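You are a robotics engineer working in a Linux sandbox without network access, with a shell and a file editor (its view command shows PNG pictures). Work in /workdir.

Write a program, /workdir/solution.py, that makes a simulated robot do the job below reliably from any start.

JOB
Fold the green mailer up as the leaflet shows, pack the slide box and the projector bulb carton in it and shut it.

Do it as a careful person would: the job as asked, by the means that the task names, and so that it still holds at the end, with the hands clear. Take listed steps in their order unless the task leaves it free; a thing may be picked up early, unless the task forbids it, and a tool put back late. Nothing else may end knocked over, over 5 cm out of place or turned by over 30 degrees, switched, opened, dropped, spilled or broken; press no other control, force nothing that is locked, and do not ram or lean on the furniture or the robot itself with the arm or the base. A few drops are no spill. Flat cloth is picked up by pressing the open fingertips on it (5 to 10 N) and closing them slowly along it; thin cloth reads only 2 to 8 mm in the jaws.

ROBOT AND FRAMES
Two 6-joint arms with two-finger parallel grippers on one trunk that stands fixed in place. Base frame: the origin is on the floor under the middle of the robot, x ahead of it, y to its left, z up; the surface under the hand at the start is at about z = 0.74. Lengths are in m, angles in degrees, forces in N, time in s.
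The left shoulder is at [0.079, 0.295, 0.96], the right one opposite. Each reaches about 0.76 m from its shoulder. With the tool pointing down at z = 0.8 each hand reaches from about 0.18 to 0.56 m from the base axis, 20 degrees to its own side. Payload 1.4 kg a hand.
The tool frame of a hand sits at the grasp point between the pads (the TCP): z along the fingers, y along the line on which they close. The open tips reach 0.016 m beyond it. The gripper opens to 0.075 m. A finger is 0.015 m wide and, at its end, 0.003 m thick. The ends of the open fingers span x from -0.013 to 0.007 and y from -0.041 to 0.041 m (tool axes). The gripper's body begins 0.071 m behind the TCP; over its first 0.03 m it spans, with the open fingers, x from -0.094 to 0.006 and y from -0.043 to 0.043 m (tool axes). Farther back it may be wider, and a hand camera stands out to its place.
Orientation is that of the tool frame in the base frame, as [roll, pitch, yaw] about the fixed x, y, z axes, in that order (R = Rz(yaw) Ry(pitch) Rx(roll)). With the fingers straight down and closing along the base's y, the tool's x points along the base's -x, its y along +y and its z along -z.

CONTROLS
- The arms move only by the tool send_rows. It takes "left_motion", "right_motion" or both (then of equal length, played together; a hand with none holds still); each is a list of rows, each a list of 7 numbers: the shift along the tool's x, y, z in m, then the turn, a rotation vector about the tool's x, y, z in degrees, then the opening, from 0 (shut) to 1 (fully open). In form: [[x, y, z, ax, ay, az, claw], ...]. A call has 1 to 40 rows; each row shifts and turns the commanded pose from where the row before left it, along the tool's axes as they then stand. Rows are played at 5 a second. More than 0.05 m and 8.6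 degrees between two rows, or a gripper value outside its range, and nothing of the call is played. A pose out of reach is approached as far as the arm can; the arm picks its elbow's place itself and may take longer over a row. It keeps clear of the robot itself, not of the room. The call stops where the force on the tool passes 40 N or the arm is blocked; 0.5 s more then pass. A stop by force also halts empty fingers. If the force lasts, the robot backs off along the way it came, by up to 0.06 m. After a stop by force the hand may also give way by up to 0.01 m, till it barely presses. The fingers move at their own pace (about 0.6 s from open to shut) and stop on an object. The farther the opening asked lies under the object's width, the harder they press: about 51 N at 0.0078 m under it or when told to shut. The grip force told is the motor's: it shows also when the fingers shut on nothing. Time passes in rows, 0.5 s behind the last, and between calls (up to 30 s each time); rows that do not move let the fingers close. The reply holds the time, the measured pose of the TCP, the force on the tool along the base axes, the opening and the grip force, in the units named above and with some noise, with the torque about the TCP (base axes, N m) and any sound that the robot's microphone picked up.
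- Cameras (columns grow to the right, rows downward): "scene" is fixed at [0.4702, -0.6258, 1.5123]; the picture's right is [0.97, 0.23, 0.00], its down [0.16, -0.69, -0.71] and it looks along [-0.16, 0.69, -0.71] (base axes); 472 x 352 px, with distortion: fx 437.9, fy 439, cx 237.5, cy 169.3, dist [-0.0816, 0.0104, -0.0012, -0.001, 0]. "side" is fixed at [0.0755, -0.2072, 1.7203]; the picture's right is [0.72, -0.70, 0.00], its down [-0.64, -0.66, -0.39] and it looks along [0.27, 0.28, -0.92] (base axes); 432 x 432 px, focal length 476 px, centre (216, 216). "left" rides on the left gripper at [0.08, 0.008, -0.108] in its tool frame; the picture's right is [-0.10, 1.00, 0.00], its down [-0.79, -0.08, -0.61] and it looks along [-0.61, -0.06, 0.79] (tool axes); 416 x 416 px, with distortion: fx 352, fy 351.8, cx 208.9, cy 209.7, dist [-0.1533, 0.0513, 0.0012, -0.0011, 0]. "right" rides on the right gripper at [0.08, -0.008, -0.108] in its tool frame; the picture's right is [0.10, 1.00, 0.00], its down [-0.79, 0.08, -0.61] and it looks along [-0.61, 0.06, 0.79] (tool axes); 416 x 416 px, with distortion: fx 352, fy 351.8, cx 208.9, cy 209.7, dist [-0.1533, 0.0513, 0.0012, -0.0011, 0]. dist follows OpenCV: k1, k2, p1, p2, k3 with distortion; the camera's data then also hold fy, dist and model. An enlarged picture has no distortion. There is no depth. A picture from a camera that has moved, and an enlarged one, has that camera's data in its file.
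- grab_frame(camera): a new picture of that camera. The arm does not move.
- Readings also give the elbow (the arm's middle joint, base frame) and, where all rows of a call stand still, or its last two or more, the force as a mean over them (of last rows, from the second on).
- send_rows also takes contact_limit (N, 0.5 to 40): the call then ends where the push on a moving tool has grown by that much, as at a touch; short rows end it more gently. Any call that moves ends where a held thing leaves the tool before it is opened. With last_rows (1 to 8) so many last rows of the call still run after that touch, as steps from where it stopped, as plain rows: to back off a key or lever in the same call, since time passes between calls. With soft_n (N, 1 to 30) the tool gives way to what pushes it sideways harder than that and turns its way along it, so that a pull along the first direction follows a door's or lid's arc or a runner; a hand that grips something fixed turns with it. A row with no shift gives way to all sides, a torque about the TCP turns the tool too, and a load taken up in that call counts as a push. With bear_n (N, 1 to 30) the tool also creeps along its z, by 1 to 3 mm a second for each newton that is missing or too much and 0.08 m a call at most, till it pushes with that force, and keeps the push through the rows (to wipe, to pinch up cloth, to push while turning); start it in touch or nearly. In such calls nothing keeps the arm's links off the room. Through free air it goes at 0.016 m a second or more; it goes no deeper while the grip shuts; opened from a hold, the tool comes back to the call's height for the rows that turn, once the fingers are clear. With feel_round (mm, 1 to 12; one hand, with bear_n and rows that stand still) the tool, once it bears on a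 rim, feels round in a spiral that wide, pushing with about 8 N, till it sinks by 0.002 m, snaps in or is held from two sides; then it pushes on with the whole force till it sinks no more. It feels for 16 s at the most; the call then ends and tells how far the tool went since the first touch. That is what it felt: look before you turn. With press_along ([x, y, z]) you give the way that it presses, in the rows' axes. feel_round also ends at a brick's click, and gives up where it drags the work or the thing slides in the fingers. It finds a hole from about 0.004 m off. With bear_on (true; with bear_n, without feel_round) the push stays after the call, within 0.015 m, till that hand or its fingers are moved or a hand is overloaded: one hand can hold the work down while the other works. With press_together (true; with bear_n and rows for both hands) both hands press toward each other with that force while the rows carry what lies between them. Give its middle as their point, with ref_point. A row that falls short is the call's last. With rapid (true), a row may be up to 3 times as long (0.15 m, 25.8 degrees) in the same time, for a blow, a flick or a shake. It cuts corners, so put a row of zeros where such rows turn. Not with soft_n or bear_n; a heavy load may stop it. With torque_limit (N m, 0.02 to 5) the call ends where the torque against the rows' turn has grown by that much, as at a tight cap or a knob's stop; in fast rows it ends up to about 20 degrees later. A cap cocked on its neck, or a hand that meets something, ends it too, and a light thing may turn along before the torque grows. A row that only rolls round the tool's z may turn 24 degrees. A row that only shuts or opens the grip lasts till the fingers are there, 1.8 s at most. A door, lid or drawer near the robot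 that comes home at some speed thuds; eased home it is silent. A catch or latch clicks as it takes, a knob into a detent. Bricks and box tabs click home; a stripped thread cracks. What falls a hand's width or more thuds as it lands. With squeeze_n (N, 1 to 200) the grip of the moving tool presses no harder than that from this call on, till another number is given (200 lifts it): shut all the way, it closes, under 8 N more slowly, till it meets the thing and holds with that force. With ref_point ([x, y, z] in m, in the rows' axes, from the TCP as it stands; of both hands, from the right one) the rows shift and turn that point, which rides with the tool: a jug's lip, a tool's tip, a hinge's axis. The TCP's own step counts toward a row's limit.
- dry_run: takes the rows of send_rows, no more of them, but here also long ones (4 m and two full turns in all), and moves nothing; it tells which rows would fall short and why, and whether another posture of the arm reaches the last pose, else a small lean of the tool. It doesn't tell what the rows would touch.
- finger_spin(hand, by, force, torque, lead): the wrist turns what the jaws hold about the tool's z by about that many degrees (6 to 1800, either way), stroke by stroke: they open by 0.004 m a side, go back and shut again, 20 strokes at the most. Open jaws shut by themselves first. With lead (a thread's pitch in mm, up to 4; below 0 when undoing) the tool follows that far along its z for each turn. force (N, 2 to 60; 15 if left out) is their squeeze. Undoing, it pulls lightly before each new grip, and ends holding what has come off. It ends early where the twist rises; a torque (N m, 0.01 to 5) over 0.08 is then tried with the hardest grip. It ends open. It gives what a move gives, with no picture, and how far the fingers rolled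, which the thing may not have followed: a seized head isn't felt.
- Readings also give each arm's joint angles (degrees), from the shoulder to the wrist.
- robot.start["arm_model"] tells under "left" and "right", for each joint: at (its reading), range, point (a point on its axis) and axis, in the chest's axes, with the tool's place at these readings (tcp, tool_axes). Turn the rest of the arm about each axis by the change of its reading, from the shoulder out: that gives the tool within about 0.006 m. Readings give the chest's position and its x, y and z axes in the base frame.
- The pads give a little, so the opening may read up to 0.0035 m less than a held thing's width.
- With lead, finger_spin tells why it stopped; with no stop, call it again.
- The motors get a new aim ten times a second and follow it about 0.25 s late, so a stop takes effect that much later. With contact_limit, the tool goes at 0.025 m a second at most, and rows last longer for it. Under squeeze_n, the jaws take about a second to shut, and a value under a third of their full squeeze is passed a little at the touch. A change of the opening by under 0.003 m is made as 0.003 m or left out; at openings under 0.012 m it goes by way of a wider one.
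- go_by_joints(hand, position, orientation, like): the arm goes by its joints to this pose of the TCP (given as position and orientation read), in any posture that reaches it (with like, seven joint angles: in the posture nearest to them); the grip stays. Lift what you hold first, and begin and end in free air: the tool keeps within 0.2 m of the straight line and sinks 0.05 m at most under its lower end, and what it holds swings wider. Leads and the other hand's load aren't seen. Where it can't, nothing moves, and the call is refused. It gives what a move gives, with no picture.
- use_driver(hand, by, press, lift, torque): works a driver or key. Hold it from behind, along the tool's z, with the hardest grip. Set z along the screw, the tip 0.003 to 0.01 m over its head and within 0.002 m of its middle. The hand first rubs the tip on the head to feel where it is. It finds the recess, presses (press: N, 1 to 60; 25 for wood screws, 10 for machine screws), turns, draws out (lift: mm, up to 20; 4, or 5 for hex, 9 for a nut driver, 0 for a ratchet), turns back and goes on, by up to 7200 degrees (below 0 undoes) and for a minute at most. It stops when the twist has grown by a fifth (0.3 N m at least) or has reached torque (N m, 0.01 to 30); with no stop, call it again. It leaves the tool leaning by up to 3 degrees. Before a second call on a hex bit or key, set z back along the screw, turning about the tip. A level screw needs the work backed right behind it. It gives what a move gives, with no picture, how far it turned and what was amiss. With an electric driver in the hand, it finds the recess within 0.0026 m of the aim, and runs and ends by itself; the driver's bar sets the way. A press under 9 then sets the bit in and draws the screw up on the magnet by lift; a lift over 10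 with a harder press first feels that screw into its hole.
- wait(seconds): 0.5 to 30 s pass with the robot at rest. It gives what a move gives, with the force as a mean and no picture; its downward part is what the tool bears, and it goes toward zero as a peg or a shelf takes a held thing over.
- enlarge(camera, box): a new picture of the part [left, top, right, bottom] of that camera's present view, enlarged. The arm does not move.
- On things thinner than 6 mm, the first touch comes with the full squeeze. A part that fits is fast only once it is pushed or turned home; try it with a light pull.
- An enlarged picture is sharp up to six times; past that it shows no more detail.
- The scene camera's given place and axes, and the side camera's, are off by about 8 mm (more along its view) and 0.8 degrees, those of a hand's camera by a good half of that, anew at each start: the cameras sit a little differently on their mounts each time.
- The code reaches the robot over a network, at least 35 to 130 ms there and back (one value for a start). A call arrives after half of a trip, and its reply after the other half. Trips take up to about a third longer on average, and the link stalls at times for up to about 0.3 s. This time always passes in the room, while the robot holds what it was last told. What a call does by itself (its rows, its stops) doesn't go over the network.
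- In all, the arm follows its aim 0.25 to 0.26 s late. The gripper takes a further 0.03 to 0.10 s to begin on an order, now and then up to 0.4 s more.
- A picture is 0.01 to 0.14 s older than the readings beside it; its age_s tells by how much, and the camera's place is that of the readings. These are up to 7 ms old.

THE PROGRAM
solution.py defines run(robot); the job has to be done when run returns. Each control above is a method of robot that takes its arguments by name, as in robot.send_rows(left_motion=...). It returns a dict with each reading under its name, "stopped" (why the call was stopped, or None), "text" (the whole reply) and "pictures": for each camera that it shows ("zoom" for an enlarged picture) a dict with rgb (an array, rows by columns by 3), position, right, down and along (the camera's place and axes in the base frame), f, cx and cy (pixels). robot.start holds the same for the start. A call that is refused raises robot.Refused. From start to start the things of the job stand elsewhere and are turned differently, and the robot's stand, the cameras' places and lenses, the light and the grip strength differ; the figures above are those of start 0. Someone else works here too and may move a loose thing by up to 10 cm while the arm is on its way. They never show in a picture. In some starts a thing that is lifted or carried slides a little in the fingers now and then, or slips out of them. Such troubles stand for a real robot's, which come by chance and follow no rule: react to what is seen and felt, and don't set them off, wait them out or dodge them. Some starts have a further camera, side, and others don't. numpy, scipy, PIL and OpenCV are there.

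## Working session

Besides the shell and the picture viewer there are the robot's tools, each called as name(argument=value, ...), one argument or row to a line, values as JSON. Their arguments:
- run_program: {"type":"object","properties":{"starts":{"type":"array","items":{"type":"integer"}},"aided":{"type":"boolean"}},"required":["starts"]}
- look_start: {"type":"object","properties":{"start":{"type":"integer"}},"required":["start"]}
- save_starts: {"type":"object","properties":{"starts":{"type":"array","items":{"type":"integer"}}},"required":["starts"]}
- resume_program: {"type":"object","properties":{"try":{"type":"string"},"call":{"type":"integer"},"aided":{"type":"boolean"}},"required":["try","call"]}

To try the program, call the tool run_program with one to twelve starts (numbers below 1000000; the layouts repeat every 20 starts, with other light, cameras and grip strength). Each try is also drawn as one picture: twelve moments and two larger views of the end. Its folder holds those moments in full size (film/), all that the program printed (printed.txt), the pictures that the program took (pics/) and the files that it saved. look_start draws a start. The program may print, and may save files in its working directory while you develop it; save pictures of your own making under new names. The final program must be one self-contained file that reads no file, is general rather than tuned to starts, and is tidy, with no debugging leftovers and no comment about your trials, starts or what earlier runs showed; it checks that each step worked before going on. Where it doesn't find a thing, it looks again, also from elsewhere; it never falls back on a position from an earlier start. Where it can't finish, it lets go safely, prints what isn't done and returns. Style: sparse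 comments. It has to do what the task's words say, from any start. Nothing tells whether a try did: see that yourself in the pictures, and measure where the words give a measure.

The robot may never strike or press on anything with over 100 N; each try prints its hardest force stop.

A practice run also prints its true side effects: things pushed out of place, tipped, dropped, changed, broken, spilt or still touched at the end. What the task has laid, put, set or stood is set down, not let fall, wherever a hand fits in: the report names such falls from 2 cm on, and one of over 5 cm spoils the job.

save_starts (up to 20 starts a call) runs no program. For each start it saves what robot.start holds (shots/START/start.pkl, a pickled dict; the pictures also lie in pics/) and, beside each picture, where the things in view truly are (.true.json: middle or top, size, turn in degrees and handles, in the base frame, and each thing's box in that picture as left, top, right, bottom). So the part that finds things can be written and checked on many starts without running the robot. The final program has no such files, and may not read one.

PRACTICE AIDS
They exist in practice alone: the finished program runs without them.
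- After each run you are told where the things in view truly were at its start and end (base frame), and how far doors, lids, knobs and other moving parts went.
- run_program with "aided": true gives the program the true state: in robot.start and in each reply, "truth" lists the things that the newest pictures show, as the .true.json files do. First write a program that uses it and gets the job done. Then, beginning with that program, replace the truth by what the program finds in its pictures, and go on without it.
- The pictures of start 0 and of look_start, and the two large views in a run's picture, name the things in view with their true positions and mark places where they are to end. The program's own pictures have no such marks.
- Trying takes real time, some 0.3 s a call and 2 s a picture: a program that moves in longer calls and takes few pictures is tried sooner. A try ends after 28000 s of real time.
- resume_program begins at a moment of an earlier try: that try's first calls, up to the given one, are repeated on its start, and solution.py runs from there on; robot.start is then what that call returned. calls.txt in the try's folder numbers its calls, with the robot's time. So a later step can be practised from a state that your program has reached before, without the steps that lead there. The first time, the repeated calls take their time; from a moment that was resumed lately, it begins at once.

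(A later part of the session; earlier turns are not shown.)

```bash
cd /workdir && cat src/tools.py src/room.py src/sight.py src/eyes.py
```

```text
MIRROR = np.diag([1.0, -1, 1, 1])


def other(side):
    return SIDES[1 - SIDES.index(side)]


def lean(out, near=0.0, closing=Y):
    """A left hand's orientation: from upright its wrist leans to the left by out and toward the robot by near."""
    return axes(-(rot(X, -out) @ rot(Y, -near) @ Z), closing)


def placed(p, R, tip=TIP):
    """The tool pose that has its point tip at p, which is in mm."""
    return pose(mm(*p) - R @ tip, R)


def sided(side, T):
    return T if side == "left" else MIRROR @ T @ MIRROR


def aimed(tilt, bearing=0.0, roll=0.0):
    """A left hand's orientation: the wrist is tilted from upright toward the left, and from there by bearing toward the robot.
    With no roll the fingers close in the plane of the tilt; a roll of 90 has the camera under the hand."""
    return rot(Z, bearing) @ rot(X, -tilt) @ rot(Z, -roll) @ np.diag([-1.0, 1, -1])


TABLE = 0.74
SIZE = {"slide box": mm(100, 54, 19), "bulb carton": mm(85, 40, 19)}
LABEL = {"slide box": mm(87, 41), "bulb carton": mm(76, 31)}
LENGTH = 0.2746
PARK = {"left": pose([0.47, 0.295, TABLE]), "right": pose([0.51, -0.23, TABLE], rot(Z, 90))}


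def station(x):
    return pose([x, -0.01, TABLE + HALF])


def rectangle(T, low, high):
    return at(T, [(low[0], low[1], 0), (high[0], low[1], 0), (high[0], high[1], 0), (low[0], high[1], 0)])


def footprint(name, T, fingers=0.0):
    half = SIZE[name] / 2 + fingers * Y
    return rectangle(T, -half, half)


def sweep(A, B):
    """The ground that the flat mailer covers on its way from A to B."""
    return [at(blend(A, B, s), np.pad(p[3], ((0, 0), (0, 1)))) for s in np.linspace(0, 1, 12) for p in PANELS.values()]


ELBOW_ROOM = sweep(station(0.27), station(0.3)) + [rectangle(station(0.3), mm(-130, -235), mm(165, 235)), rectangle(station(0.3), mm(60, 0), mm(230, 250))]


class Ground:
    """How far places on the table are from a set of outlines."""

    CELL, CORNER = 0.004, np.array([0, -0.7])

    def __init__(self, outlines):
        free = np.ones((350, 250), np.uint8)
        for outline in outlines:
            cv2.fillPoly(free, [self.cells(outline)], 0)
        self.room = self.CELL * cv2.distanceTransform(free, cv2.DIST_L2, 5)

    def cells(self, points):
        return np.clip((points[:, :2] - self.CORNER) / self.CELL + 0.5, 0, (249, 349)).astype(np.int32)

    def around(self, outline):
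        edge = np.linspace(outline, np.roll(outline, 1, 0), 12).reshape(-1, 3)
        return self.room[tuple(self.cells(edge).T[::-1])].min()


def grasps(steep=False):
    """Tool poses in an item's frame, the best first."""
    leans = ((0, 0), (12, 0)) if steep else ((12, 0), (0, 0), (25, 0), (-15, 0), (35, 0), (-30, 0), (12, 10), (12, -10), (30, 10), (30, -10), (-30, 10), (-30, -10))
    return [placed((0, 0, 9 + abs(pitch) / 10), rot(Z, yaw) @ rot(Y, -pitch) @ rot(X, roll) @ lean(0)) for pitch, roll in leans for yaw in (0, 180)]


def spots(side):
    """Places to put an item down, the best first."""
    best = PARK[side]
    all_ = [pose([x, y, TABLE], rot(Z, yaw)) for x in np.arange(0.325, 0.53, 0.015) for y in np.arange(-0.28, 0.3, 0.0125) for yaw in (0, 90)]
    return [best] + sorted(all_, key=lambda T: np.linalg.norm(T[:3, 3] - best[:3, 3]))


def chart():
    """A map of the flat blank that numbers its panels, and points along their edges: panel, place, outward normal, cut or creased."""
    cells, rim = np.full((1000, 1200), 255, np.uint8), []
    for k, (*_, outline) in enumerate(PANELS.values()):
        cv2.fillPoly(cells, [np.round(16 * (2000 * outline + (300, 500))).astype(np.int32)], k, shift=4)
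        outward = np.sign(cv2.contourArea(outline.astype(np.float32), True))
        for a, b in zip(outline, np.roll(outline, -1, 0)):
            n = int(np.linalg.norm(b - a) / 0.005)
            rim += [(k, *(a + (i + 0.5) / n * (b - a)), 0, *np.cross([*unit(b - a), 0], outward * Z)) for i in range(n)]
    rim = np.array(rim)
    return cells, rim[:, 0].astype(int), rim[:, 1:4], rim[:, 4:]


def panel_at(p):
    cell = np.clip(2000 * p[..., :2] + (300.5, 500.5), 0, (1199, 999)).astype(int)
    return CHART[cell[..., 1], cell[..., 0]]


def lineage(name):
    return [name] + lineage(PANELS[name][0]) if name else []


CHART, RIM_PANEL, RIM, RIM_OUT = chart()
CUT = panel_at(RIM + 0.001 * RIM_OUT) == 255
MOVES = np.array([[name in lineage(panel) for name in ["base"] * 6 + CREASES] for panel in PANELS])


def stacked(frame, angle):
    return np.array(list(panel_poses(frame, angle).values()))


def faces(angle, step):
    """Points all over the mailer, in its own frame."""
    p = np.mgrid[-0.12:0.28:step, -0.22:0.22:step, :1].reshape(3, -1).T
    return np.vstack([at(T, p[panel_at(p) == k]) for k, T in enumerate(stacked(np.eye(4), angle))])


def box(xs, ys, zs):
    return [(x, y, z) for x in xs for y in ys for z in zs]


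def arm_parts(arm):
    """Sets of points whose hulls cover an arm."""
    g = 500 * arm.opening
    T, joints = arm.true(), at(arm.stand, arm.kin.chain(arm.true_q())[1])
    hand = [box((-6, 8), (s * g, s * (g + 3)), [16]) + box((-85, 8), (s * g, s * (g + 22)), [-55]) for s in (1, -1)]
    hand += [box((-98, 8), (-g - 45, g + 45), (-55, -90)), box((-80, -10), (-35, 35), (-90, -200))]
    hand += [box((-15, 75), (-12, 12), (-118, -130)), box((70, 106), (-26, 26), (-112, -140))]
    links = np.vstack([np.linspace(a, b, 12) for a, b in zip(joints[:4], joints[1:5])])
    return [at(T, mm(*part)) for part in hand] + [p + 0.036 * np.array(box(*[(-1, 1)] * 3)) for p in links]


def camera_pose(cam):
    return pose(cam["position"], Rot.from_matrix(np.column_stack([cam["right"], cam["down"], cam["along"]])).as_matrix())


def nudge(x):
    return pose(x[:3], Rot.from_rotvec(x[3:6], degrees=True).as_matrix())


def twists(T):
    """The motions of a shift along each axis of T and of a degree's turn about it."""
    a = T[:3, :3].T
    return np.block([[a, 0 * a], [np.radians(np.cross(T[:3, 3], a)), np.radians(a)]])


class View:
    """A picture without distortion, taken from the pose T. What the arms hide counts as unknown."""

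    def __init__(self, name, cam, T, hulls):
        self.name, self.T, self.told = name, T, camera_pose(cam)
        self.f, self.c = np.array([cam["f"], cam.get("fy", cam["f"])]), np.array([cam["cx"], cam["cy"]])
        K = np.array([[self.f[0], 0, self.c[0]], [0, self.f[1], self.c[1]], [0, 0, 1]])
        self.rgb = cv2.undistort(np.float32(cam["rgb"]), K, np.array(cam.get("dist", np.zeros(5)), float))
        free = np.ones(self.rgb.shape[:2], np.uint8)
        for hull in hulls:
            if at(inv(T), hull)[:, 2].min() > 0.012:
                cv2.fillConvexPoly(free, cv2.convexHull(self.project(hull).astype(np.int32)), 0)
        self.free = np.float32(cv2.erode(free, np.ones((9, 9))))
        self.light = cv2.GaussianBlur(self.rgb[..., 1] + 6, (0, 0), 4)
        self.tint = cv2.GaussianBlur(self.rgb @ np.float32([-0.59, 1, -0.41]), (0, 0), 0.7) / self.light / 0.3
        self.green = np.float32(np.clip(3 * self.tint - 1.5, -self.free, 1))

    def paint(self, name):
        """How much each pixel has of an item's colour."""
        if name == "slide box":
            return self.free * np.clip(-self.tint - 0.4, 0, 1)
        return self.free * np.clip(2.5 * cv2.GaussianBlur(self.rgb @ np.float32([-0.85, 0, 1]), (0, 0), 0.7) / self.light - 0.1, 0, 1)

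    def project(self, P):
        local = at(inv(self.T), P)
        return np.where(local[..., 2:] > 0.01, local[..., :2] / np.maximum(local[..., 2:], 0.01) * self.f + self.c, -99)

    def rays(self, uv):
        return np.c_[(uv - self.c) / self.f, np.ones(len(uv))] @ self.T[:3, :3].T

    def read(self, image, uv):
        return cv2.remap(image, np.float32(uv).reshape(len(uv), -1, 2), None, cv2.INTER_LINEAR).reshape(uv.shape[:-1])

    def cast(self, poses, uv):
        """The number of the panel that each pixel would show, or -1."""
        eye = np.einsum("kij,ki->kj", poses[:, :3, :3], self.T[:3, 3] - poses[:, :3, 3])[:, None]
        rays = self.rays(uv) @ poses[:, :3, :3] + 1e-12
        depth = (np.sign(eye[..., 2]) * HALF - eye[..., 2]) / rays[..., 2]
        hit = (panel_at(eye + depth[..., None] * rays) == np.arange(len(poses))[:, None]) & (depth > 0)
        return np.where(hit.any(0), np.where(hit, depth, 9).argmin(0), -1)

    def edges(self, poses, reach):
        """Looks for the ends of the green faces, up to reach from where they should be.
        For each point: how clear its edge is, how far out it lies, how it answers a twist, and its panel."""
        R, eye = poses[RIM_PANEL, :3, :3], self.T[:3, 3]
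        P, out = np.einsum("nij,nj->ni", R, RIM) + poses[RIM_PANEL, :3, 3], np.einsum("nij,nj->ni", R, RIM_OUT)
        P += HALF * R[..., 2] * np.sign(((eye - P) * R[..., 2]).sum(1))[:, None]
        across = np.cross(P - eye, np.cross(R[..., 2], out))
        across *= (np.sign((across * out).sum(1)) / np.linalg.norm(across, axis=1))[:, None]
        uv, normal = self.project(P), across @ self.T[:3, :2]
        normal /= np.linalg.norm(normal, axis=1)[:, None] + 1e-9
        scale = ((self.project(P + 0.001 * across) - uv) * normal).sum(1) / 0.001
        k = np.flatnonzero((self.read(self.free, uv + 2 * normal) > 0.9) & (scale > 0))
        rind = CUT[k] * 2 * HALF * scale[k] * np.sign(((eye - P[k]) * out[k]).sum(1)) * np.abs((R[k, :, 2] * across[k]).sum(1))
        k = k[(self.cast(poses, uv[k] - 2 * normal[k]) == RIM_PANEL[k]) & ((self.cast(poses, uv[k] + 3 * normal[k]) < 0) | (rind > 1.5))]
        if not len(k):
            return np.zeros(0), np.zeros(0), np.zeros((0, 6)), k
        span = np.linspace(-1, 1, 31)
        steps = np.maximum(3, reach * scale[k])[:, None] * span
        half = np.maximum(1.2, steps[:, 16:17])
        inner, outer = (uv[k, None] + (steps + s * half)[..., None] * normal[k, None] for s in (-1, 1))
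        behind, beyond = self.read(self.tint, inner), self.read(self.tint, outer)
        drop = behind - beyond
        liked = drop * (behind > 0.4) * (beyond < 0.55) * self.read(self.free, outer) * (1 - 0.4 * span ** 2)
        n, best = np.arange(len(k)), liked[:, 1:-1].argmax(1) + 1
        a, b, c = (drop[n, best + i] for i in (-1, 0, 1))
        miss = (steps[n, best] + steps[:, 16] * np.clip(0.5 * (a - c) / np.minimum(a - 2 * b + c, -1e-6), -1, 1)) / scale[k]
        return np.clip(4 * liked[n, best] - 0.8, 0, 1), miss, np.c_[across[k], np.cross(P[k], across[k])], RIM_PANEL[k]

    def agreement(self, poses):
        """How well the mailer, laid out so, explains the picture: by its area and by its edges."""
        step = np.clip(0.005 * self.f[0] / np.linalg.norm(poses[0, :3, 3] - self.T[:3, 3]), 5, 9)
        uv = np.mgrid[2:self.rgb.shape[1]:step, 2:self.rgb.shape[0]:step].reshape(2, -1).T
        green = self.read(self.green, uv)
        clear, miss, _, _ = self.edges(poses, 0.004)
        return green[green != 0] @ (self.cast(poses, uv[green != 0]) >= 0) + 2 * (clear * np.exp(-(miss / 0.003) ** 2) - 0.3).sum()


def level(T, shift, yaw):
    return pose(T[:3, 3] + shift, rot(Z, yaw) @ T[:3, :3])


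def scan(probes, T, reach, turn, count=10):
    """The pose near T, on the table, where the probes gather most evidence. A probe is a view, its evidence, and points that ride on T."""
    shifts = np.mgrid[-1:1:(2 * count + 1) * 1j, -1:1:(2 * count + 1) * 1j, :1].reshape(3, -1).T * reach
    yaws = np.linspace(-turn, turn, 2 * count + 1)
    scores = np.array([sum(view.read(image, view.project(at(level(T, 0, yaw), points) + shifts[:, None])).sum(1) for view, image, points in probes) for yaw in yaws])
    yaw, shift = np.unravel_index((scores - 1e-3 * np.abs(yaws)[:, None] - np.linalg.norm(shifts, axis=1)).argmax(), scores.shape)
    return level(T, shifts[shift], yaws[yaw]), scores.max()


def fit(views, frame, angle, spread, play, reaches=(0.012, 0.008, 0.005, 0.003, 0.002)):
    """Fits the mailer's frame and creases, each within its spread, to the edges seen. Each view may move by the play.
    Returns them with the information matrix of all these unknowns, and the share of edges found."""
    sigma = np.r_[spread, np.tile(np.repeat(play, 3), len(views))]
    x, n, cameras = np.zeros(len(sigma)), len(spread), [v.T for v in views]
    now, bent = frame, angle
    for reach in reaches:
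        poses = stacked(now, bent)
        hinges = [(at(T, PANELS[c][1]), np.radians(T[:3, :3] @ PANELS[c][2])) for c, T in zip(CREASES, poses[1:])]
        motions = np.vstack([twists(now)] + [np.r_[np.cross(p, a), a] for p, a in hinges])
        seen = [v.edges(poses, reach) for v in views]
        J = np.hstack([np.vstack([W @ motions.T * MOVES[panel] for _, _, W, panel in seen]), block_diag(*[-s[2] @ twists(v.T).T for s, v in zip(seen, views)])])
        clear, miss = (np.concatenate([s[i] for s in seen]) for i in (0, 1))
        step = np.zeros(len(x))
        for width in (0.8 * reach, 0.5 * reach, 0.3 * reach, 0.3 * reach):
            weight = clear / (1 + ((miss - J @ step) / width) ** 2) ** 2 / (0.001 + 0.1 * reach) ** 2
            information = J.T * weight @ J + np.diag(sigma ** -2.0)
            step = np.linalg.solve(information, J.T * weight @ miss - x / sigma ** 2)
        x += step
        now, bent = frame @ nudge(x), {c: angle[c] + d for c, d in zip(CREASES, x[6:])}
        for v, T, d in zip(views, cameras, x[n:].reshape(-1, 6)):
            v.T = T @ nudge(d)
    return now, bent, information, ((clear > 0.5) & (np.abs(miss) < 0.0015)).sum() / (len(clear) + 10)


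def ring(name, grow):
    """Points round an item's label."""
    corners = rectangle(pose(Z * SIZE[name][2]), -LABEL[name] / 2 - grow, LABEL[name] / 2 + grow)
    return np.linspace(corners, np.roll(corners, 1, 0), 8)[1:-1].reshape(-1, 3)


def label_score(view, name, T):
    """How clearly the view shows the item's label at T, from 0 to 1."""
    paint, seen = view.paint(name), view.read(view.free, view.project(at(T, ring(name, 0))[None])).sum()
    return sum(sign * view.read(paint, view.project(at(T, ring(name, sign * 0.0025))[None])).sum() for sign in (1, -1)) / max(seen, 18)


def match_label(views, name, near):
    probes = [(v, sign * v.paint(name), ring(name, sign * 0.0025)) for v in views for sign in (1, -1)]
    T = scan(probes, scan(probes, near, 0.03, 90)[0], 0.005, 8, 7)[0]
    return max([label_score(v, name, T) for v in views], default=0), T


def candidates(views, name):
    """Poses on the table where the item's colour shows, the likeliest first."""
    top = np.mgrid[0.15:0.8:0.005, -0.6:0.6:0.005, :1].transpose(1, 2, 3, 0)[:, :, 0] + Z * (TABLE + SIZE[name][2])
    amount, seen = np.zeros((2, *top.shape[:2]), np.float32)
    for v in views:
        amount += v.read(v.paint(name), v.project(top))
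        seen += v.read(v.free, v.project(top))
    amount = cv2.GaussianBlur(amount / (seen + 1), (0, 0), 6)
    peaks = sorted(np.argwhere((amount == cv2.dilate(amount, np.ones((9, 9)))) & (amount > 0.015)), key=lambda k: -amount[tuple(k)])
    matches = [match_label(views, name, pose([*top[tuple(k)][:2], TABLE])) for k in peaks[:8]]
    return [T for score, T in sorted(matches, key=lambda m: -m[0]) if score > 0.06]


def track(views, frame, angle, doubt, tipped=1.0):
    """Follows the mailer from its last frame and angles. The creases in doubt are searched over their ranges.
    Returns the frame, the angles, how uncertain these are, and the share of edges found."""
    cameras, angle = [v.T for v in views], dict(angle)
    spread = np.r_[0.01, 0.01, 0.001 * tipped, tipped, tipped, 4, [12 if c in doubt else 4 if angle[c] else 1e-6 for c in CREASES]]
    for reaches in ((0.016, 0.012, 0.008, 0.005), (0.008, 0.005, 0.003, 0.002)):
        for c, (low, high) in doubt.items():
            options = np.arange(low, high + 1, 4.0)
            angle[c] = max(options, key=lambda a: sum(v.agreement(stacked(frame, {**angle, c: a})) for v in views) - 0.05 * abs(a - angle[c]))
        for v, T in zip(views, cameras):
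            v.T = T
        frame, angle, information, share = fit(views, frame, angle, spread, (0.001, 0.12), reaches)
    return frame, angle, np.sqrt(np.diag(np.linalg.inv(information)))[:len(spread)], share


RIGID = np.full(6 + len(CREASES), 1e-6)


def misfit(A, B):
    D = inv(A) @ B
    return np.r_[D[:3, 3], turn_of(D[:3, :3])]


class Eyes:
    """The cameras, and where they truly are."""

    def __init__(self, robot, arms):
        self.robot, self.arms, self.lens = robot, arms, robot.start["pictures"]
        self.fixed = [name for name in self.lens if name not in SIDES]
        self.slip = {name: np.eye(4) for name in self.lens}
        self.mount = {s: inv(arms[s].read) @ camera_pose(self.lens[s]) for s in SIDES}

    def place(self, name, told, q):
        if name in SIDES:
            a = self.arms[name]
            told = a.stand @ a.kin.chain(q + a.offset)[0] @ self.mount[name]
        return told @ self.slip[name]

    def view(self, name, cam):
        told = camera_pose(cam)
        q = self.arms[name].bent(self.arms[name].kin.solve(told @ inv(self.mount[name]))[0]) if name in SIDES else None
        view = View(name, cam, self.place(name, told, q), [part for s in SIDES for part in arm_parts(self.arms[s])])
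        view.q = q
        return view

    def grab(self, name):
        return self.view(name, self.robot.grab_frame(camera=name)["pictures"][name])

    def sees(self, name, points):
        """The share of these points that a picture would show."""
        T = self.arms[name].read @ self.mount[name] if name in SIDES else camera_pose(self.lens[name])
        view = self.view(name, dict(self.lens[name], position=T[:3, 3], right=T[:3, 0], down=T[:3, 1], along=T[:3, 2]))
        return view.read(view.free, view.project(points[None])).mean()

    def look(self, points, least=0.2):
        """Pictures of these points from all cameras that show enough of them."""
        return [self.grab(name) if name in SIDES else self.zoom(name, points) for name in self.lens if self.sees(name, points) > least]

    def zoom(self, name, points):
        """A picture from a fixed camera, enlarged round these points."""
        whole = self.view(name, self.lens[name])
        uv, size = whole.project(points), whole.free.shape[::-1]
        low, high = np.clip(uv.min(0) - 12, 0, size), np.clip(uv.max(0) + 12, 0, size)
        if (high - low).min() < 24:
            return self.grab(name)
        return self.view(name, self.robot.enlarge(camera=name, box=[int(x) for x in (*low, *high)])["pictures"]["zoom"])

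    def align(self, view, frame, reach):
        """Moves a view till it shows the flat blank at that frame. Tells whether it is found."""
        flat = dict.fromkeys(CREASES, 0.0)
        view.T = frame @ inv(scan([(view, view.green, faces(flat, 0.016))], frame, reach, 200 * reach, 8)[0]) @ view.T
        fit([view], frame, flat, RIGID, (0.02, 3), (0.03, 0.02, 0.012))
        *_, information, share = fit([view], frame, flat, RIGID, (0.02, 3))
        view.blur, view.frame = np.linalg.inv(information[-6:, -6:]), frame
        return share > 0.55

    def calibrate(self, views, frame):
        """Finds the joints' offsets, the cameras' slips and the blank's frame that agree best with these aligned views.
        Returns the frame and each view's misfit, in standard deviations."""
        camera = np.array([0.006, 0.006, 0.012, 0.6, 0.6, 0.6])
        sigma = np.r_[0.1, 0.1, 20, np.tile([2.5] * 6 + [0.003, 0.003, 0.003, 0.5, 1, 0.1], 2), np.ravel([camera * (0.6 if n in SIDES else 1) for n in self.lens])]

        def adopt(x):
            for a, (offset, stand) in zip(map(self.arms.__getitem__, SIDES), x[3:27].reshape(2, 2, 6)):
                a.offset, a.stand = offset, pose(a.kin.point[0]) @ nudge(stand) @ pose(-a.kin.point[0])
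            self.slip = dict(zip(self.lens, map(nudge, x[27:].reshape(-1, 6))))
            return level(frame, [x[0], x[1], 0], x[2])

        def weight(v):
            blur = v.blur + np.diag(np.repeat((2e-4, 0.03), 3) ** 2)
            if v.name in SIDES:
                J = np.array([misfit(*(self.place(v.name, None, v.q + d) for d in (0, step))) for step in np.diag(np.repeat((0.08, 0.12), 3))])
                blur += J.T @ J
            return np.linalg.inv(np.linalg.cholesky(blur))

        def residuals(x):
            F = adopt(x * sigma)
            return np.r_[np.ravel([w @ misfit(F @ inv(v.frame) @ v.T, self.place(v.name, v.told, v.q)) for v, w in zip(views, weights)]), x]

        weights = [weight(v) for v in views]
        x = least_squares(residuals, np.zeros(len(sigma)), method="lm", ftol=1e-3).x
        best = least_squares(residuals, x, loss="soft_l1", f_scale=2, ftol=1e-3)
        return adopt(best.x * sigma), np.sqrt((best.fun[:6 * len(views)].reshape(-1, 6) ** 2).mean(1))
```

```bash
cd /workdir && sed -n 1,345p src/job.py
```

```text
def pad(gap):
    """The inner corner of the outer finger's tip, as a point of a left hand."""
    return np.array([0, gap / 2, 0.016])


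def behind(end, degrees, r, v, off):
    """The point off mm outside the back wall (end 1) or the front wall (end -1), r from its crease."""
    c, s = np.cos(np.radians(degrees)), np.sin(np.radians(degrees))
    return np.array([end * (51.7 + r * c + off * s), v, r * s - off * c])


def fold_force(end, degrees, r, rest=0.0, down=0.0):
    """What it takes to hold a wall there, plus a share of that toward the crease."""
    a = np.radians(degrees)
    force = 4.7 * np.clip(degrees - rest, 0, 0.45 * degrees + 3) / r
    return force * np.array([-end * (np.sin(a) + down * np.cos(a)), 0, np.cos(a) - down * np.sin(a)])


def slack(goal):
    goal.push = np.zeros(3)
    return goal


REST = placed((280, 420, 960), lean(0, 0, X))
TOUR = ((15, 90, -120, -40, -20, 240), (0, -20, 110, -60, -20, 260), (15, 40, 110, 60, 80, 330), (45, -20, -10, 20, 60, 320),
        (45, -40, -100, -40, 80, 240), (65, -10, -80, -60, 40, 320), (65, -10, -90, -20, 40, 310), (55, 0, -40, 40, -20, 330),
        (50, 10, -50, 40, 20, 310), (10, 90, 50, 60, 80, 280), (0, -10, -70, 0, 60, 240), (35, -40, -100, -40, -60, 220))


class Job:
    def __init__(self, robot):
        self.robot, self.arms = robot, Arms(robot)
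        self.eyes = Eyes(robot, self.arms)
        self.frame = np.eye(4)
        self.angle = dict.fromkeys(CREASES, 0.0)
        self.item = {}

    def goal(self, side, T, gap=None, push=(0, 0, 0), tip=TIP):
        """A goal given for the left hand in the mailer's frame; the right hand takes its mirror image."""
        flip = np.array([1, 1 if side == "left" else -1, 1])
        return Goal(self.frame @ sided(side, T), gap, self.frame[:3, :3] @ (flip * push), flip * tip)

    def point(self, side, p, R, gap=None, push=(0, 0, 0), tip=TIP):
        return self.goal(side, placed(p, R, tip), gap, push, tip)

    def where(self, side, tip=TIP):
        """Where a point of the hand is, in mm and as a left hand would have it."""
        return 1000 * at(sided(side, inv(self.frame) @ self.arms[side].true()), tip)

    def move(self, side, *goals, **options):
        self.arms.go({side: list(goals)}, **options)

    def press(self, side, force=18):
        """Bears down where the hand is, as hard as its soft wrist allows."""
        a = self.arms[side]
        give = np.degrees(np.abs(a.torques(a.aim_q, np.r_[Z, np.cross(a.aim[:3, :3] @ TIP, Z)])[1] / STIFF)).max()
        self.move(side, Goal(push=-Z * min(force, 10 / give)))

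    def hold(self, side, u, v, R, gap=0.06):
        self.move(side, self.point(side, (u, v, 40), R, gap), self.point(side, (u, v, 14), R), step=0.025)
        self.move(side, self.point(side, (u, v, 2), R), step=0.004)
        self.press(side)
        self.held = (side, self.arms[side].true(), self.frame, self.arms[side].push[:3])

    def carried(self):
        """The mailer's frame, as it has given with the hand that holds it."""
        side, was, frame, _ = self.held
        now = self.arms[side].true()
        shift = (at(now, TIP) - at(was, TIP)) * [1, 1, 0]
        return pose(shift) @ about(at(was, TIP), Z, swing(was[:3, 1], now[:3, 1], Z)) @ frame

    def against(self, side, goals, **options):
        """Moves one hand while the holding hand takes up its push."""
        holder, was, _, bear = self.held
        braces = []
        for g in goals:
            level = g.push * [1, 1, 0]
            braces.append(Goal(push=bear - 0.7 * level, twist=-0.7 * np.cross(at(g.T, g.tip) - at(was, TIP), level)[2]))
        self.arms.go({side: goals, holder: braces}, **options)

    def fold(self, side, name, finger, first):
        """Bends a wall as far over as it goes, so that it springs back to about upright."""
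        for asked in (156, 166, 172):
            self.against(side, [finger(a) for a in np.linspace(first, asked, 2 + int((asked - first) / 8))])
            log(f'fold {asked:.0f}', side)
            self.arms.wait(15)
            first = 65
            self.against(side, [slack(finger(a)) for a in np.linspace(asked, first, 5)[1:]])
            self.see({name: (20, 100)})
            if self.angle[name] > 77:
                return
        raise Trouble(f"the {name} wall does not stay up")

    def rise(self, side, height=0.05):
        a = self.arms[side]
        self.move(side, Goal(a.aim, push=np.zeros(3)), Goal(pose(Z * height) @ a.aim))

    def slide(self, target):
        """One stroke of two fingertips that slide the mailer toward the target. They creep ahead of it on the way."""
        flanks = mm((0, 135, 0), (0, -135, 0))
        share = min(1, 0.125 / np.linalg.norm(at(target, flanks) - at(self.frame, flanks), axis=1).max())
        goal, beyond = (blend(self.frame, target, share * gain) for gain in (1, 1.33))
        strokes = {}
        for s, sign in zip(SIDES, (1, -1)):
            for spot in mm((-15, 135, 1), (20, 125, 1), (35, 110, 1), (70, 102, 1)) * (1, sign, 1):
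                spot = spot - (at(inv(goal) @ beyond, spot) - spot) / 2
                strokes[s] = at(self.frame, spot), at(beyond, spot)
                if min(p[0] for p in strokes[s]) > 0.235:
                    break

        def both(end, up=0.0, down=0.0, pull=0.0):
            return {s: Goal(pose(p[end] + up * Z) @ sided(s, placed((0, 0, 0), lean(15, 0, X))), 0, pull * unit(p[1] - p[0]) - down * Z) for s, p in strokes.items()}

        for s, g in both(0, 0.02).items():
            self.travel(s, g.T, 0, 0.8)
        self.arms.go(both(0, 0.002), step=0.005)
        self.arms.go(both(0, 0, 7))
        self.arms.go({s: [g, both(1, 0, 7, 3)[s]] for s, g in both(0, 0, 7, 3).items()}, step=0.012, rest=1)
        for s in SIDES: log('slid', s)
        self.arms.go({s: Goal(pose((at(a.true(), TIP) - at(a.aim, TIP)) * [1, 1, 0]) @ a.aim, push=-4 * Z) for s, a in self.arms.arm.items()})
        self.arms.go({s: [Goal(push=0 * Z), Goal(pose(0.035 * Z) @ a.aim)] for s, a in self.arms.arm.items()})
        self.frame = goal
        self.see()

    def drag(self, target):
        for attempt in range(7):
            miss = misfit(self.frame, target)
            if max(np.linalg.norm(miss[:2]) / 0.008, abs(miss[5]) / 2.5) < max(1, attempt / 3):
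                return
            self.slide(target)
        raise Trouble("the mailer does not slide into place")

    def pry(self, side, u, v, inward, degrees, margin=5, out=0):
        """Lifts a flat flap. One fingertip stands beyond its crease, the other pad grips its edge, and the hand rocks over."""
        way = -1 if inward @ X > 0.5 else 1
        axis, upright = np.cross(Z, inward), rot(X, -out) @ axes(-Z, -way * inward)
        R, toe = rot(axis, -3) @ upright, pad(way * FULL)
        start = np.array([u, v, out / 9 - 1.5]) - margin * inward
        foot = start + 75 * inward + 3 * Z
        self.move(side, self.point(side, start + 40 * Z, R, FULL, tip=toe), self.point(side, start + 10 * Z, R, tip=toe))
        self.move(side, self.point(side, start, R, tip=toe), self.point(side, start + 55 * inward + 2.5 * Z, R, push=-(25 - out / 4) * Z, tip=pad(-way * 0.035)), step=0.004)

        def rocked(a):
            return self.point(side, foot, rot(axis, a) @ upright, 0.045, -(22 - out / 5) * Z, pad(-way * (FULL - margin / 1000)))

        self.move(side, Goal(gap=0.045), rocked(1), turn=0.5, squeeze_n=8)
        log('pry1', side)
        self.move(side, rocked(4), rocked(degrees), turn=7, rest=8, squeeze_n=14)
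        log('pry2', side)
        self.move(side, Goal(gap=self.arms[side].opening + 0.005, push=np.zeros(3)), Goal(pose(0.03 * Z) @ self.arms[side].aim), squeeze_n=200)

    def reaches(self, side, *poses):
        return all(self.arms[side].solve(pose(Z * lift) @ T)[1] > 4 for T in poses for lift in (0, 0.07))

    def grasp(self, side, places, steep=False):
        return next((G for G in grasps(steep) if self.reaches(side, *(T @ G for T in places))), None)

    def travel(self, side, T, gap=None, height=0.86):
        """Goes up, across and down to T."""
        a = self.arms[side]
        way = [pose(Z * max(0, height - P[2, 3])) @ P for P in (a.aim, T)]
        self.move(side, *[Goal(P, gap) for P in way if a.solve(P)[1] > 0], Goal(T, gap))

    def spot_item(self, name, near):
        """Takes a close look whether the item is about there, and notes its pose if so."""
        views = self.eyes.look(rectangle(near @ pose(SIZE[name][2] * Z), mm(-70, -70), mm(70, 70)), 0.3)
        score, T = match_label(views, name, near)
        log_item(views, name, near, T, score)
        if score > 0.4:
            self.item[name] = T
        return score > 0.4

    def find(self, name):
        """Looks for an item where it was, then all over the table, then from other places."""
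        if name in self.item and self.spot_item(name, self.item[name]):
            return
        for y in (None, 300, 80):
            for side in SIDES if name == "slide box" else SIDES[::-1]:
                if y:
                    self.retire(other(side))
                    self.travel(side, sided(side, placed((300, y, 930), lean(0, 12))), 0)
                    self.arms.wait(0.5)
                half = np.mgrid[0.25:0.7:5j, -0.05:0.5:5j, TABLE:TABLE:1j].reshape(3, -1).T * (1, 1 if side == "left" else -1, 1)
                if any(self.spot_item(name, T) for T in candidates(self.eyes.look(half, 0.15), name)[:3]):
                    return
        raise Trouble(f"the {name} is not found")

    def pick(self, name, plan):
        """Takes an item up. The plan gives the hand, the grasp and the place to go to for the pose that the item has."""
        width = SIZE[name][1]
        for _ in range(6):
            side, G, place = plan(self.item[name])
            was = self.item[name]
            self.travel(side, pose(0.045 * Z) @ was @ G, min(FULL, width + 0.03))
            self.find(name)
            moved = misfit(was, self.item[name])
            if np.linalg.norm(moved[:2]) > 0.012 or abs(moved[5]) > 10 or np.linalg.norm(self.arms[side].aim[:2, 3] - was[:2, 3]) > 0.03:
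                continue
            T = self.item[name] @ G
            self.move(side, Goal(pose(0.03 * Z) @ T), Goal(T), step=0.01)
            self.move(side, Goal(gap=0), rest=7, squeeze_n=20)
            log('picked', side)
            if abs(self.arms[side].opening - width) < 0.005:
                return side, G, place
            self.move(side, Goal(gap=FULL), Goal(pose(0.08 * Z) @ T), rest=1, squeeze_n=200)
            self.find(name)
        raise Trouble(f"the {name} cannot be picked up")

    def put(self, side, name, T):
        self.move(side, Goal(pose(0.012 * Z) @ T), step=0.02)
        self.move(side, Goal(T, push=-2 * Z), step=0.004)
        log('put', side)
        self.move(side, Goal(gap=SIZE[name][1] + 0.005, push=np.zeros(3)), rest=2, squeeze_n=200)

    def clear(self, needed, wanted):
        """Takes the items off the ground that is needed, and if it can off the ground that is wanted later."""
        def parking(T):
            side = "left" if T[1, 3] > 0 else "right"
            others = [footprint(n, P, 0.02) for n, P in self.item.items() if n != name]
            for ground in (Ground(needed + wanted + others), Ground(needed + others)):
                for place in spots(side):
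                    if ground.around(footprint(name, place)) > 0.014:
                        for spot in (place, place @ pose(R=rot(Z, 180))):
                            G = self.grasp(side, [T, spot])
                            if G is not None:
                                return side, G, spot
            raise Trouble(f"there is no place for the {name}")

        for name in SIZE:
            for _ in range(4):
                T = self.item[name]
                if Ground(needed).around(footprint(name, T)) > 0.008 and self.grasp("left" if T[1, 3] > 0 else "right", [T], True) is not None:
                    break
                side, G, spot = self.pick(name, parking)
                self.travel(side, pose(0.035 * Z) @ spot @ G, height=0.8)
                self.put(side, name, spot @ G)
                self.move(side, Goal(pose(0.07 * Z) @ spot @ G))
                self.item[name] = spot
                self.find(name)
            else:
                raise Trouble(f"the {name} stays in the way")

    def retire(self, *sides):
        """Takes the hands out of the way, to where their cameras overlook the table."""
        self.arms.go({s: [Goal(pose(Z * max(0, 0.9 - self.arms[s].aim[2, 3])) @ self.arms[s].aim), Goal(sided(s, REST))] for s in sides}, step=0.045, turn=8, rest=2)

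    def tour(self, side):
        """Pictures of the blank from the hand's camera, in many postures."""
        centre = np.clip(at(self.frame, mm(60, 0, 0)), (0.35, -0.09, 0), (0.41, 0.09, 1))
        mount, views = self.eyes.mount["left"], []
        for *posture, x, y, distance in TOUR:
            R = aimed(*posture)
            T = pose(centre) @ sided(side, pose(mm(x, y, 0) - R @ at(mount, mm(0, 0, distance)), R))
            try:
                self.move(side, Goal(T), step=0.045, turn=8, rest=2)
                views.append(self.eyes.grab(side))
            except Trouble:
                pass
        self.move(side, Goal(pose([0.3, 0, 0.95]) @ sided(side, pose(0.25 * Y, lean(0)))), step=0.045, turn=8)
        self.retire(side)
        return views

    def survey(self):
        """Finds the blank, and uses it to learn where the arms and the cameras truly are."""
        self.retire(*SIDES)
        for _ in range(4):
            views = [self.eyes.grab(name) for name in self.eyes.lens]
            self.frame = scan([(v, v.green, faces(self.angle, 0.022)) for v in views], pose([0.33, 0, TABLE + HALF]), 0.25, 70, 14)[0]
            points = at(self.frame, 1.2 * RIM)
            views = [self.eyes.zoom(name, points) for name in self.eyes.fixed] + self.tour("left") + self.tour("right")
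            views += [self.eyes.zoom(name, points) for name in self.eyes.fixed]
            views = [v for v in views if self.eyes.align(v, self.frame, 0.07)]
            if min(sum(v.name == s for v in views) for s in SIDES) < 7:
                continue
            self.frame, misfits = self.eyes.calibrate(views, self.frame)
            log_survey(views, misfits)
            for s in SIDES:
                self.arms[s].resync()
            if np.sort(misfits)[-2] < 2.5:
                return
        raise Trouble("the mailer is not found")

    def see(self, doubt={}, tipped=1.0):
        """Looks where the mailer is and how it is folded. The creases in doubt may be anywhere in their ranges."""
        before = self.frame, self.angle
        views = self.eyes.look(at(self.frame, np.vstack([faces({**self.angle, **{c: span[k] for c, span in doubt.items()}}, 0.02) for k in (0, 1)])))
        frame, self.angle, _, share = track(views, self.frame, self.angle, doubt, tipped)
        self.frame = pose([*frame[:2, 3], TABLE + HALF], rot(Z, swing(X, frame[:3, 0], Z)))
        log_see(views, before, doubt, share)

    def square(self):
        """Clears the table and slides the blank in front of the robot, little farther out than it has reached so far."""
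        home = station(np.clip(at(self.frame, RIM)[:, 0].max() + 0.008 - LENGTH, 0.27, 0.305))
        for name in SIZE:
            self.find(name)
        self.clear(sweep(self.frame, home), ELBOW_ROOM)
        self.clear(sweep(self.frame, home) + ELBOW_ROOM, [])
        self.see()
        self.drag(home)

    def pry_back(self):
        self.move("right", self.point("right", (0, 200, 100), lean(20, 0, X)))
        for _ in range(4):
            self.pry("left", 113 - self.angle["back"] / 8, 107, -X, 48, 4)
            self.see({"back": (0, 50)})
            if self.angle["back"] > 14:
                return
        raise Trouble("the back wall does not come up")

    def raise_back(self):
        gap = 0.06
        tip = pad(gap)

        def finger(a, v=66):
            return self.point("left", behind(1, a, 55, v, 2), aimed(81, 5, np.clip(a - 42, 0, 62)), gap, fold_force(1, a, 55, 15), tip)

        self.move("left", self.point("left", (70, 165, 70), aimed(30, 25), gap, tip=tip), self.point("left", (105, 150, 25), aimed(72, 5), tip=tip))
        self.hold("right", -24, 62, lean(42, 0, X), 0.05)
        self.move("left", *[self.point("left", p, aimed(t, 5), tip=tip) for p, t in (((105, 135, 6), 72), ((105, 105, 10), 76), ((105, 66, 15), 80))], step=0.008)
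        self.against("left", [finger(a) for a in np.linspace(25, 120, 13)])
        self.arms.wait(8)
        log('raised', 'left')
        self.against("left", [slack(g) for g in (finger(80), finger(65), finger(50), finger(50, 150))])
        self.rise("right", 0.03)
        self.move("left", self.point("left", (20, 230, 120), lean(30, 0, X)))
        self.see({"back": (10, 90)})

    def over_back(self):
        def finger(a, v=64, off=6):
            R = aimed(*(np.interp(a, (50, 57, 70, 90, 110, 140), k) for k in ((79, 78, 69, 65, 52, 45), (-10, -15, -23, -27, -37, -46), (0, -3, -14, -3, -4, 0))))
            return self.point("left", behind(1, a, 52, v, off), R, 0, fold_force(1, a, 52, 55, np.interp(a, (70, 90), (0, 0.3))))

        if self.frame[0, 3] < 0.293:
            self.drag(station(0.315))
        self.hold("right", -10, 155, lean(42, 0, X), 0.07)
        self.see()
        first = max(46, self.angle["back"])
        self.move("left", self.point("left", (85, 180, 50), aimed(70, -5), 0), finger(first, 150, 11), finger(first, 64, 8), step=0.02)
        log('in', 'left')
        self.fold("left", "back", finger, first + 4)
        self.move("left", self.point("left", (90, 160, 70), aimed(55, -10)), self.point("left", (0, 230, 120), lean(20, 0, X)))
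        self.rise("right", 0.06)
```

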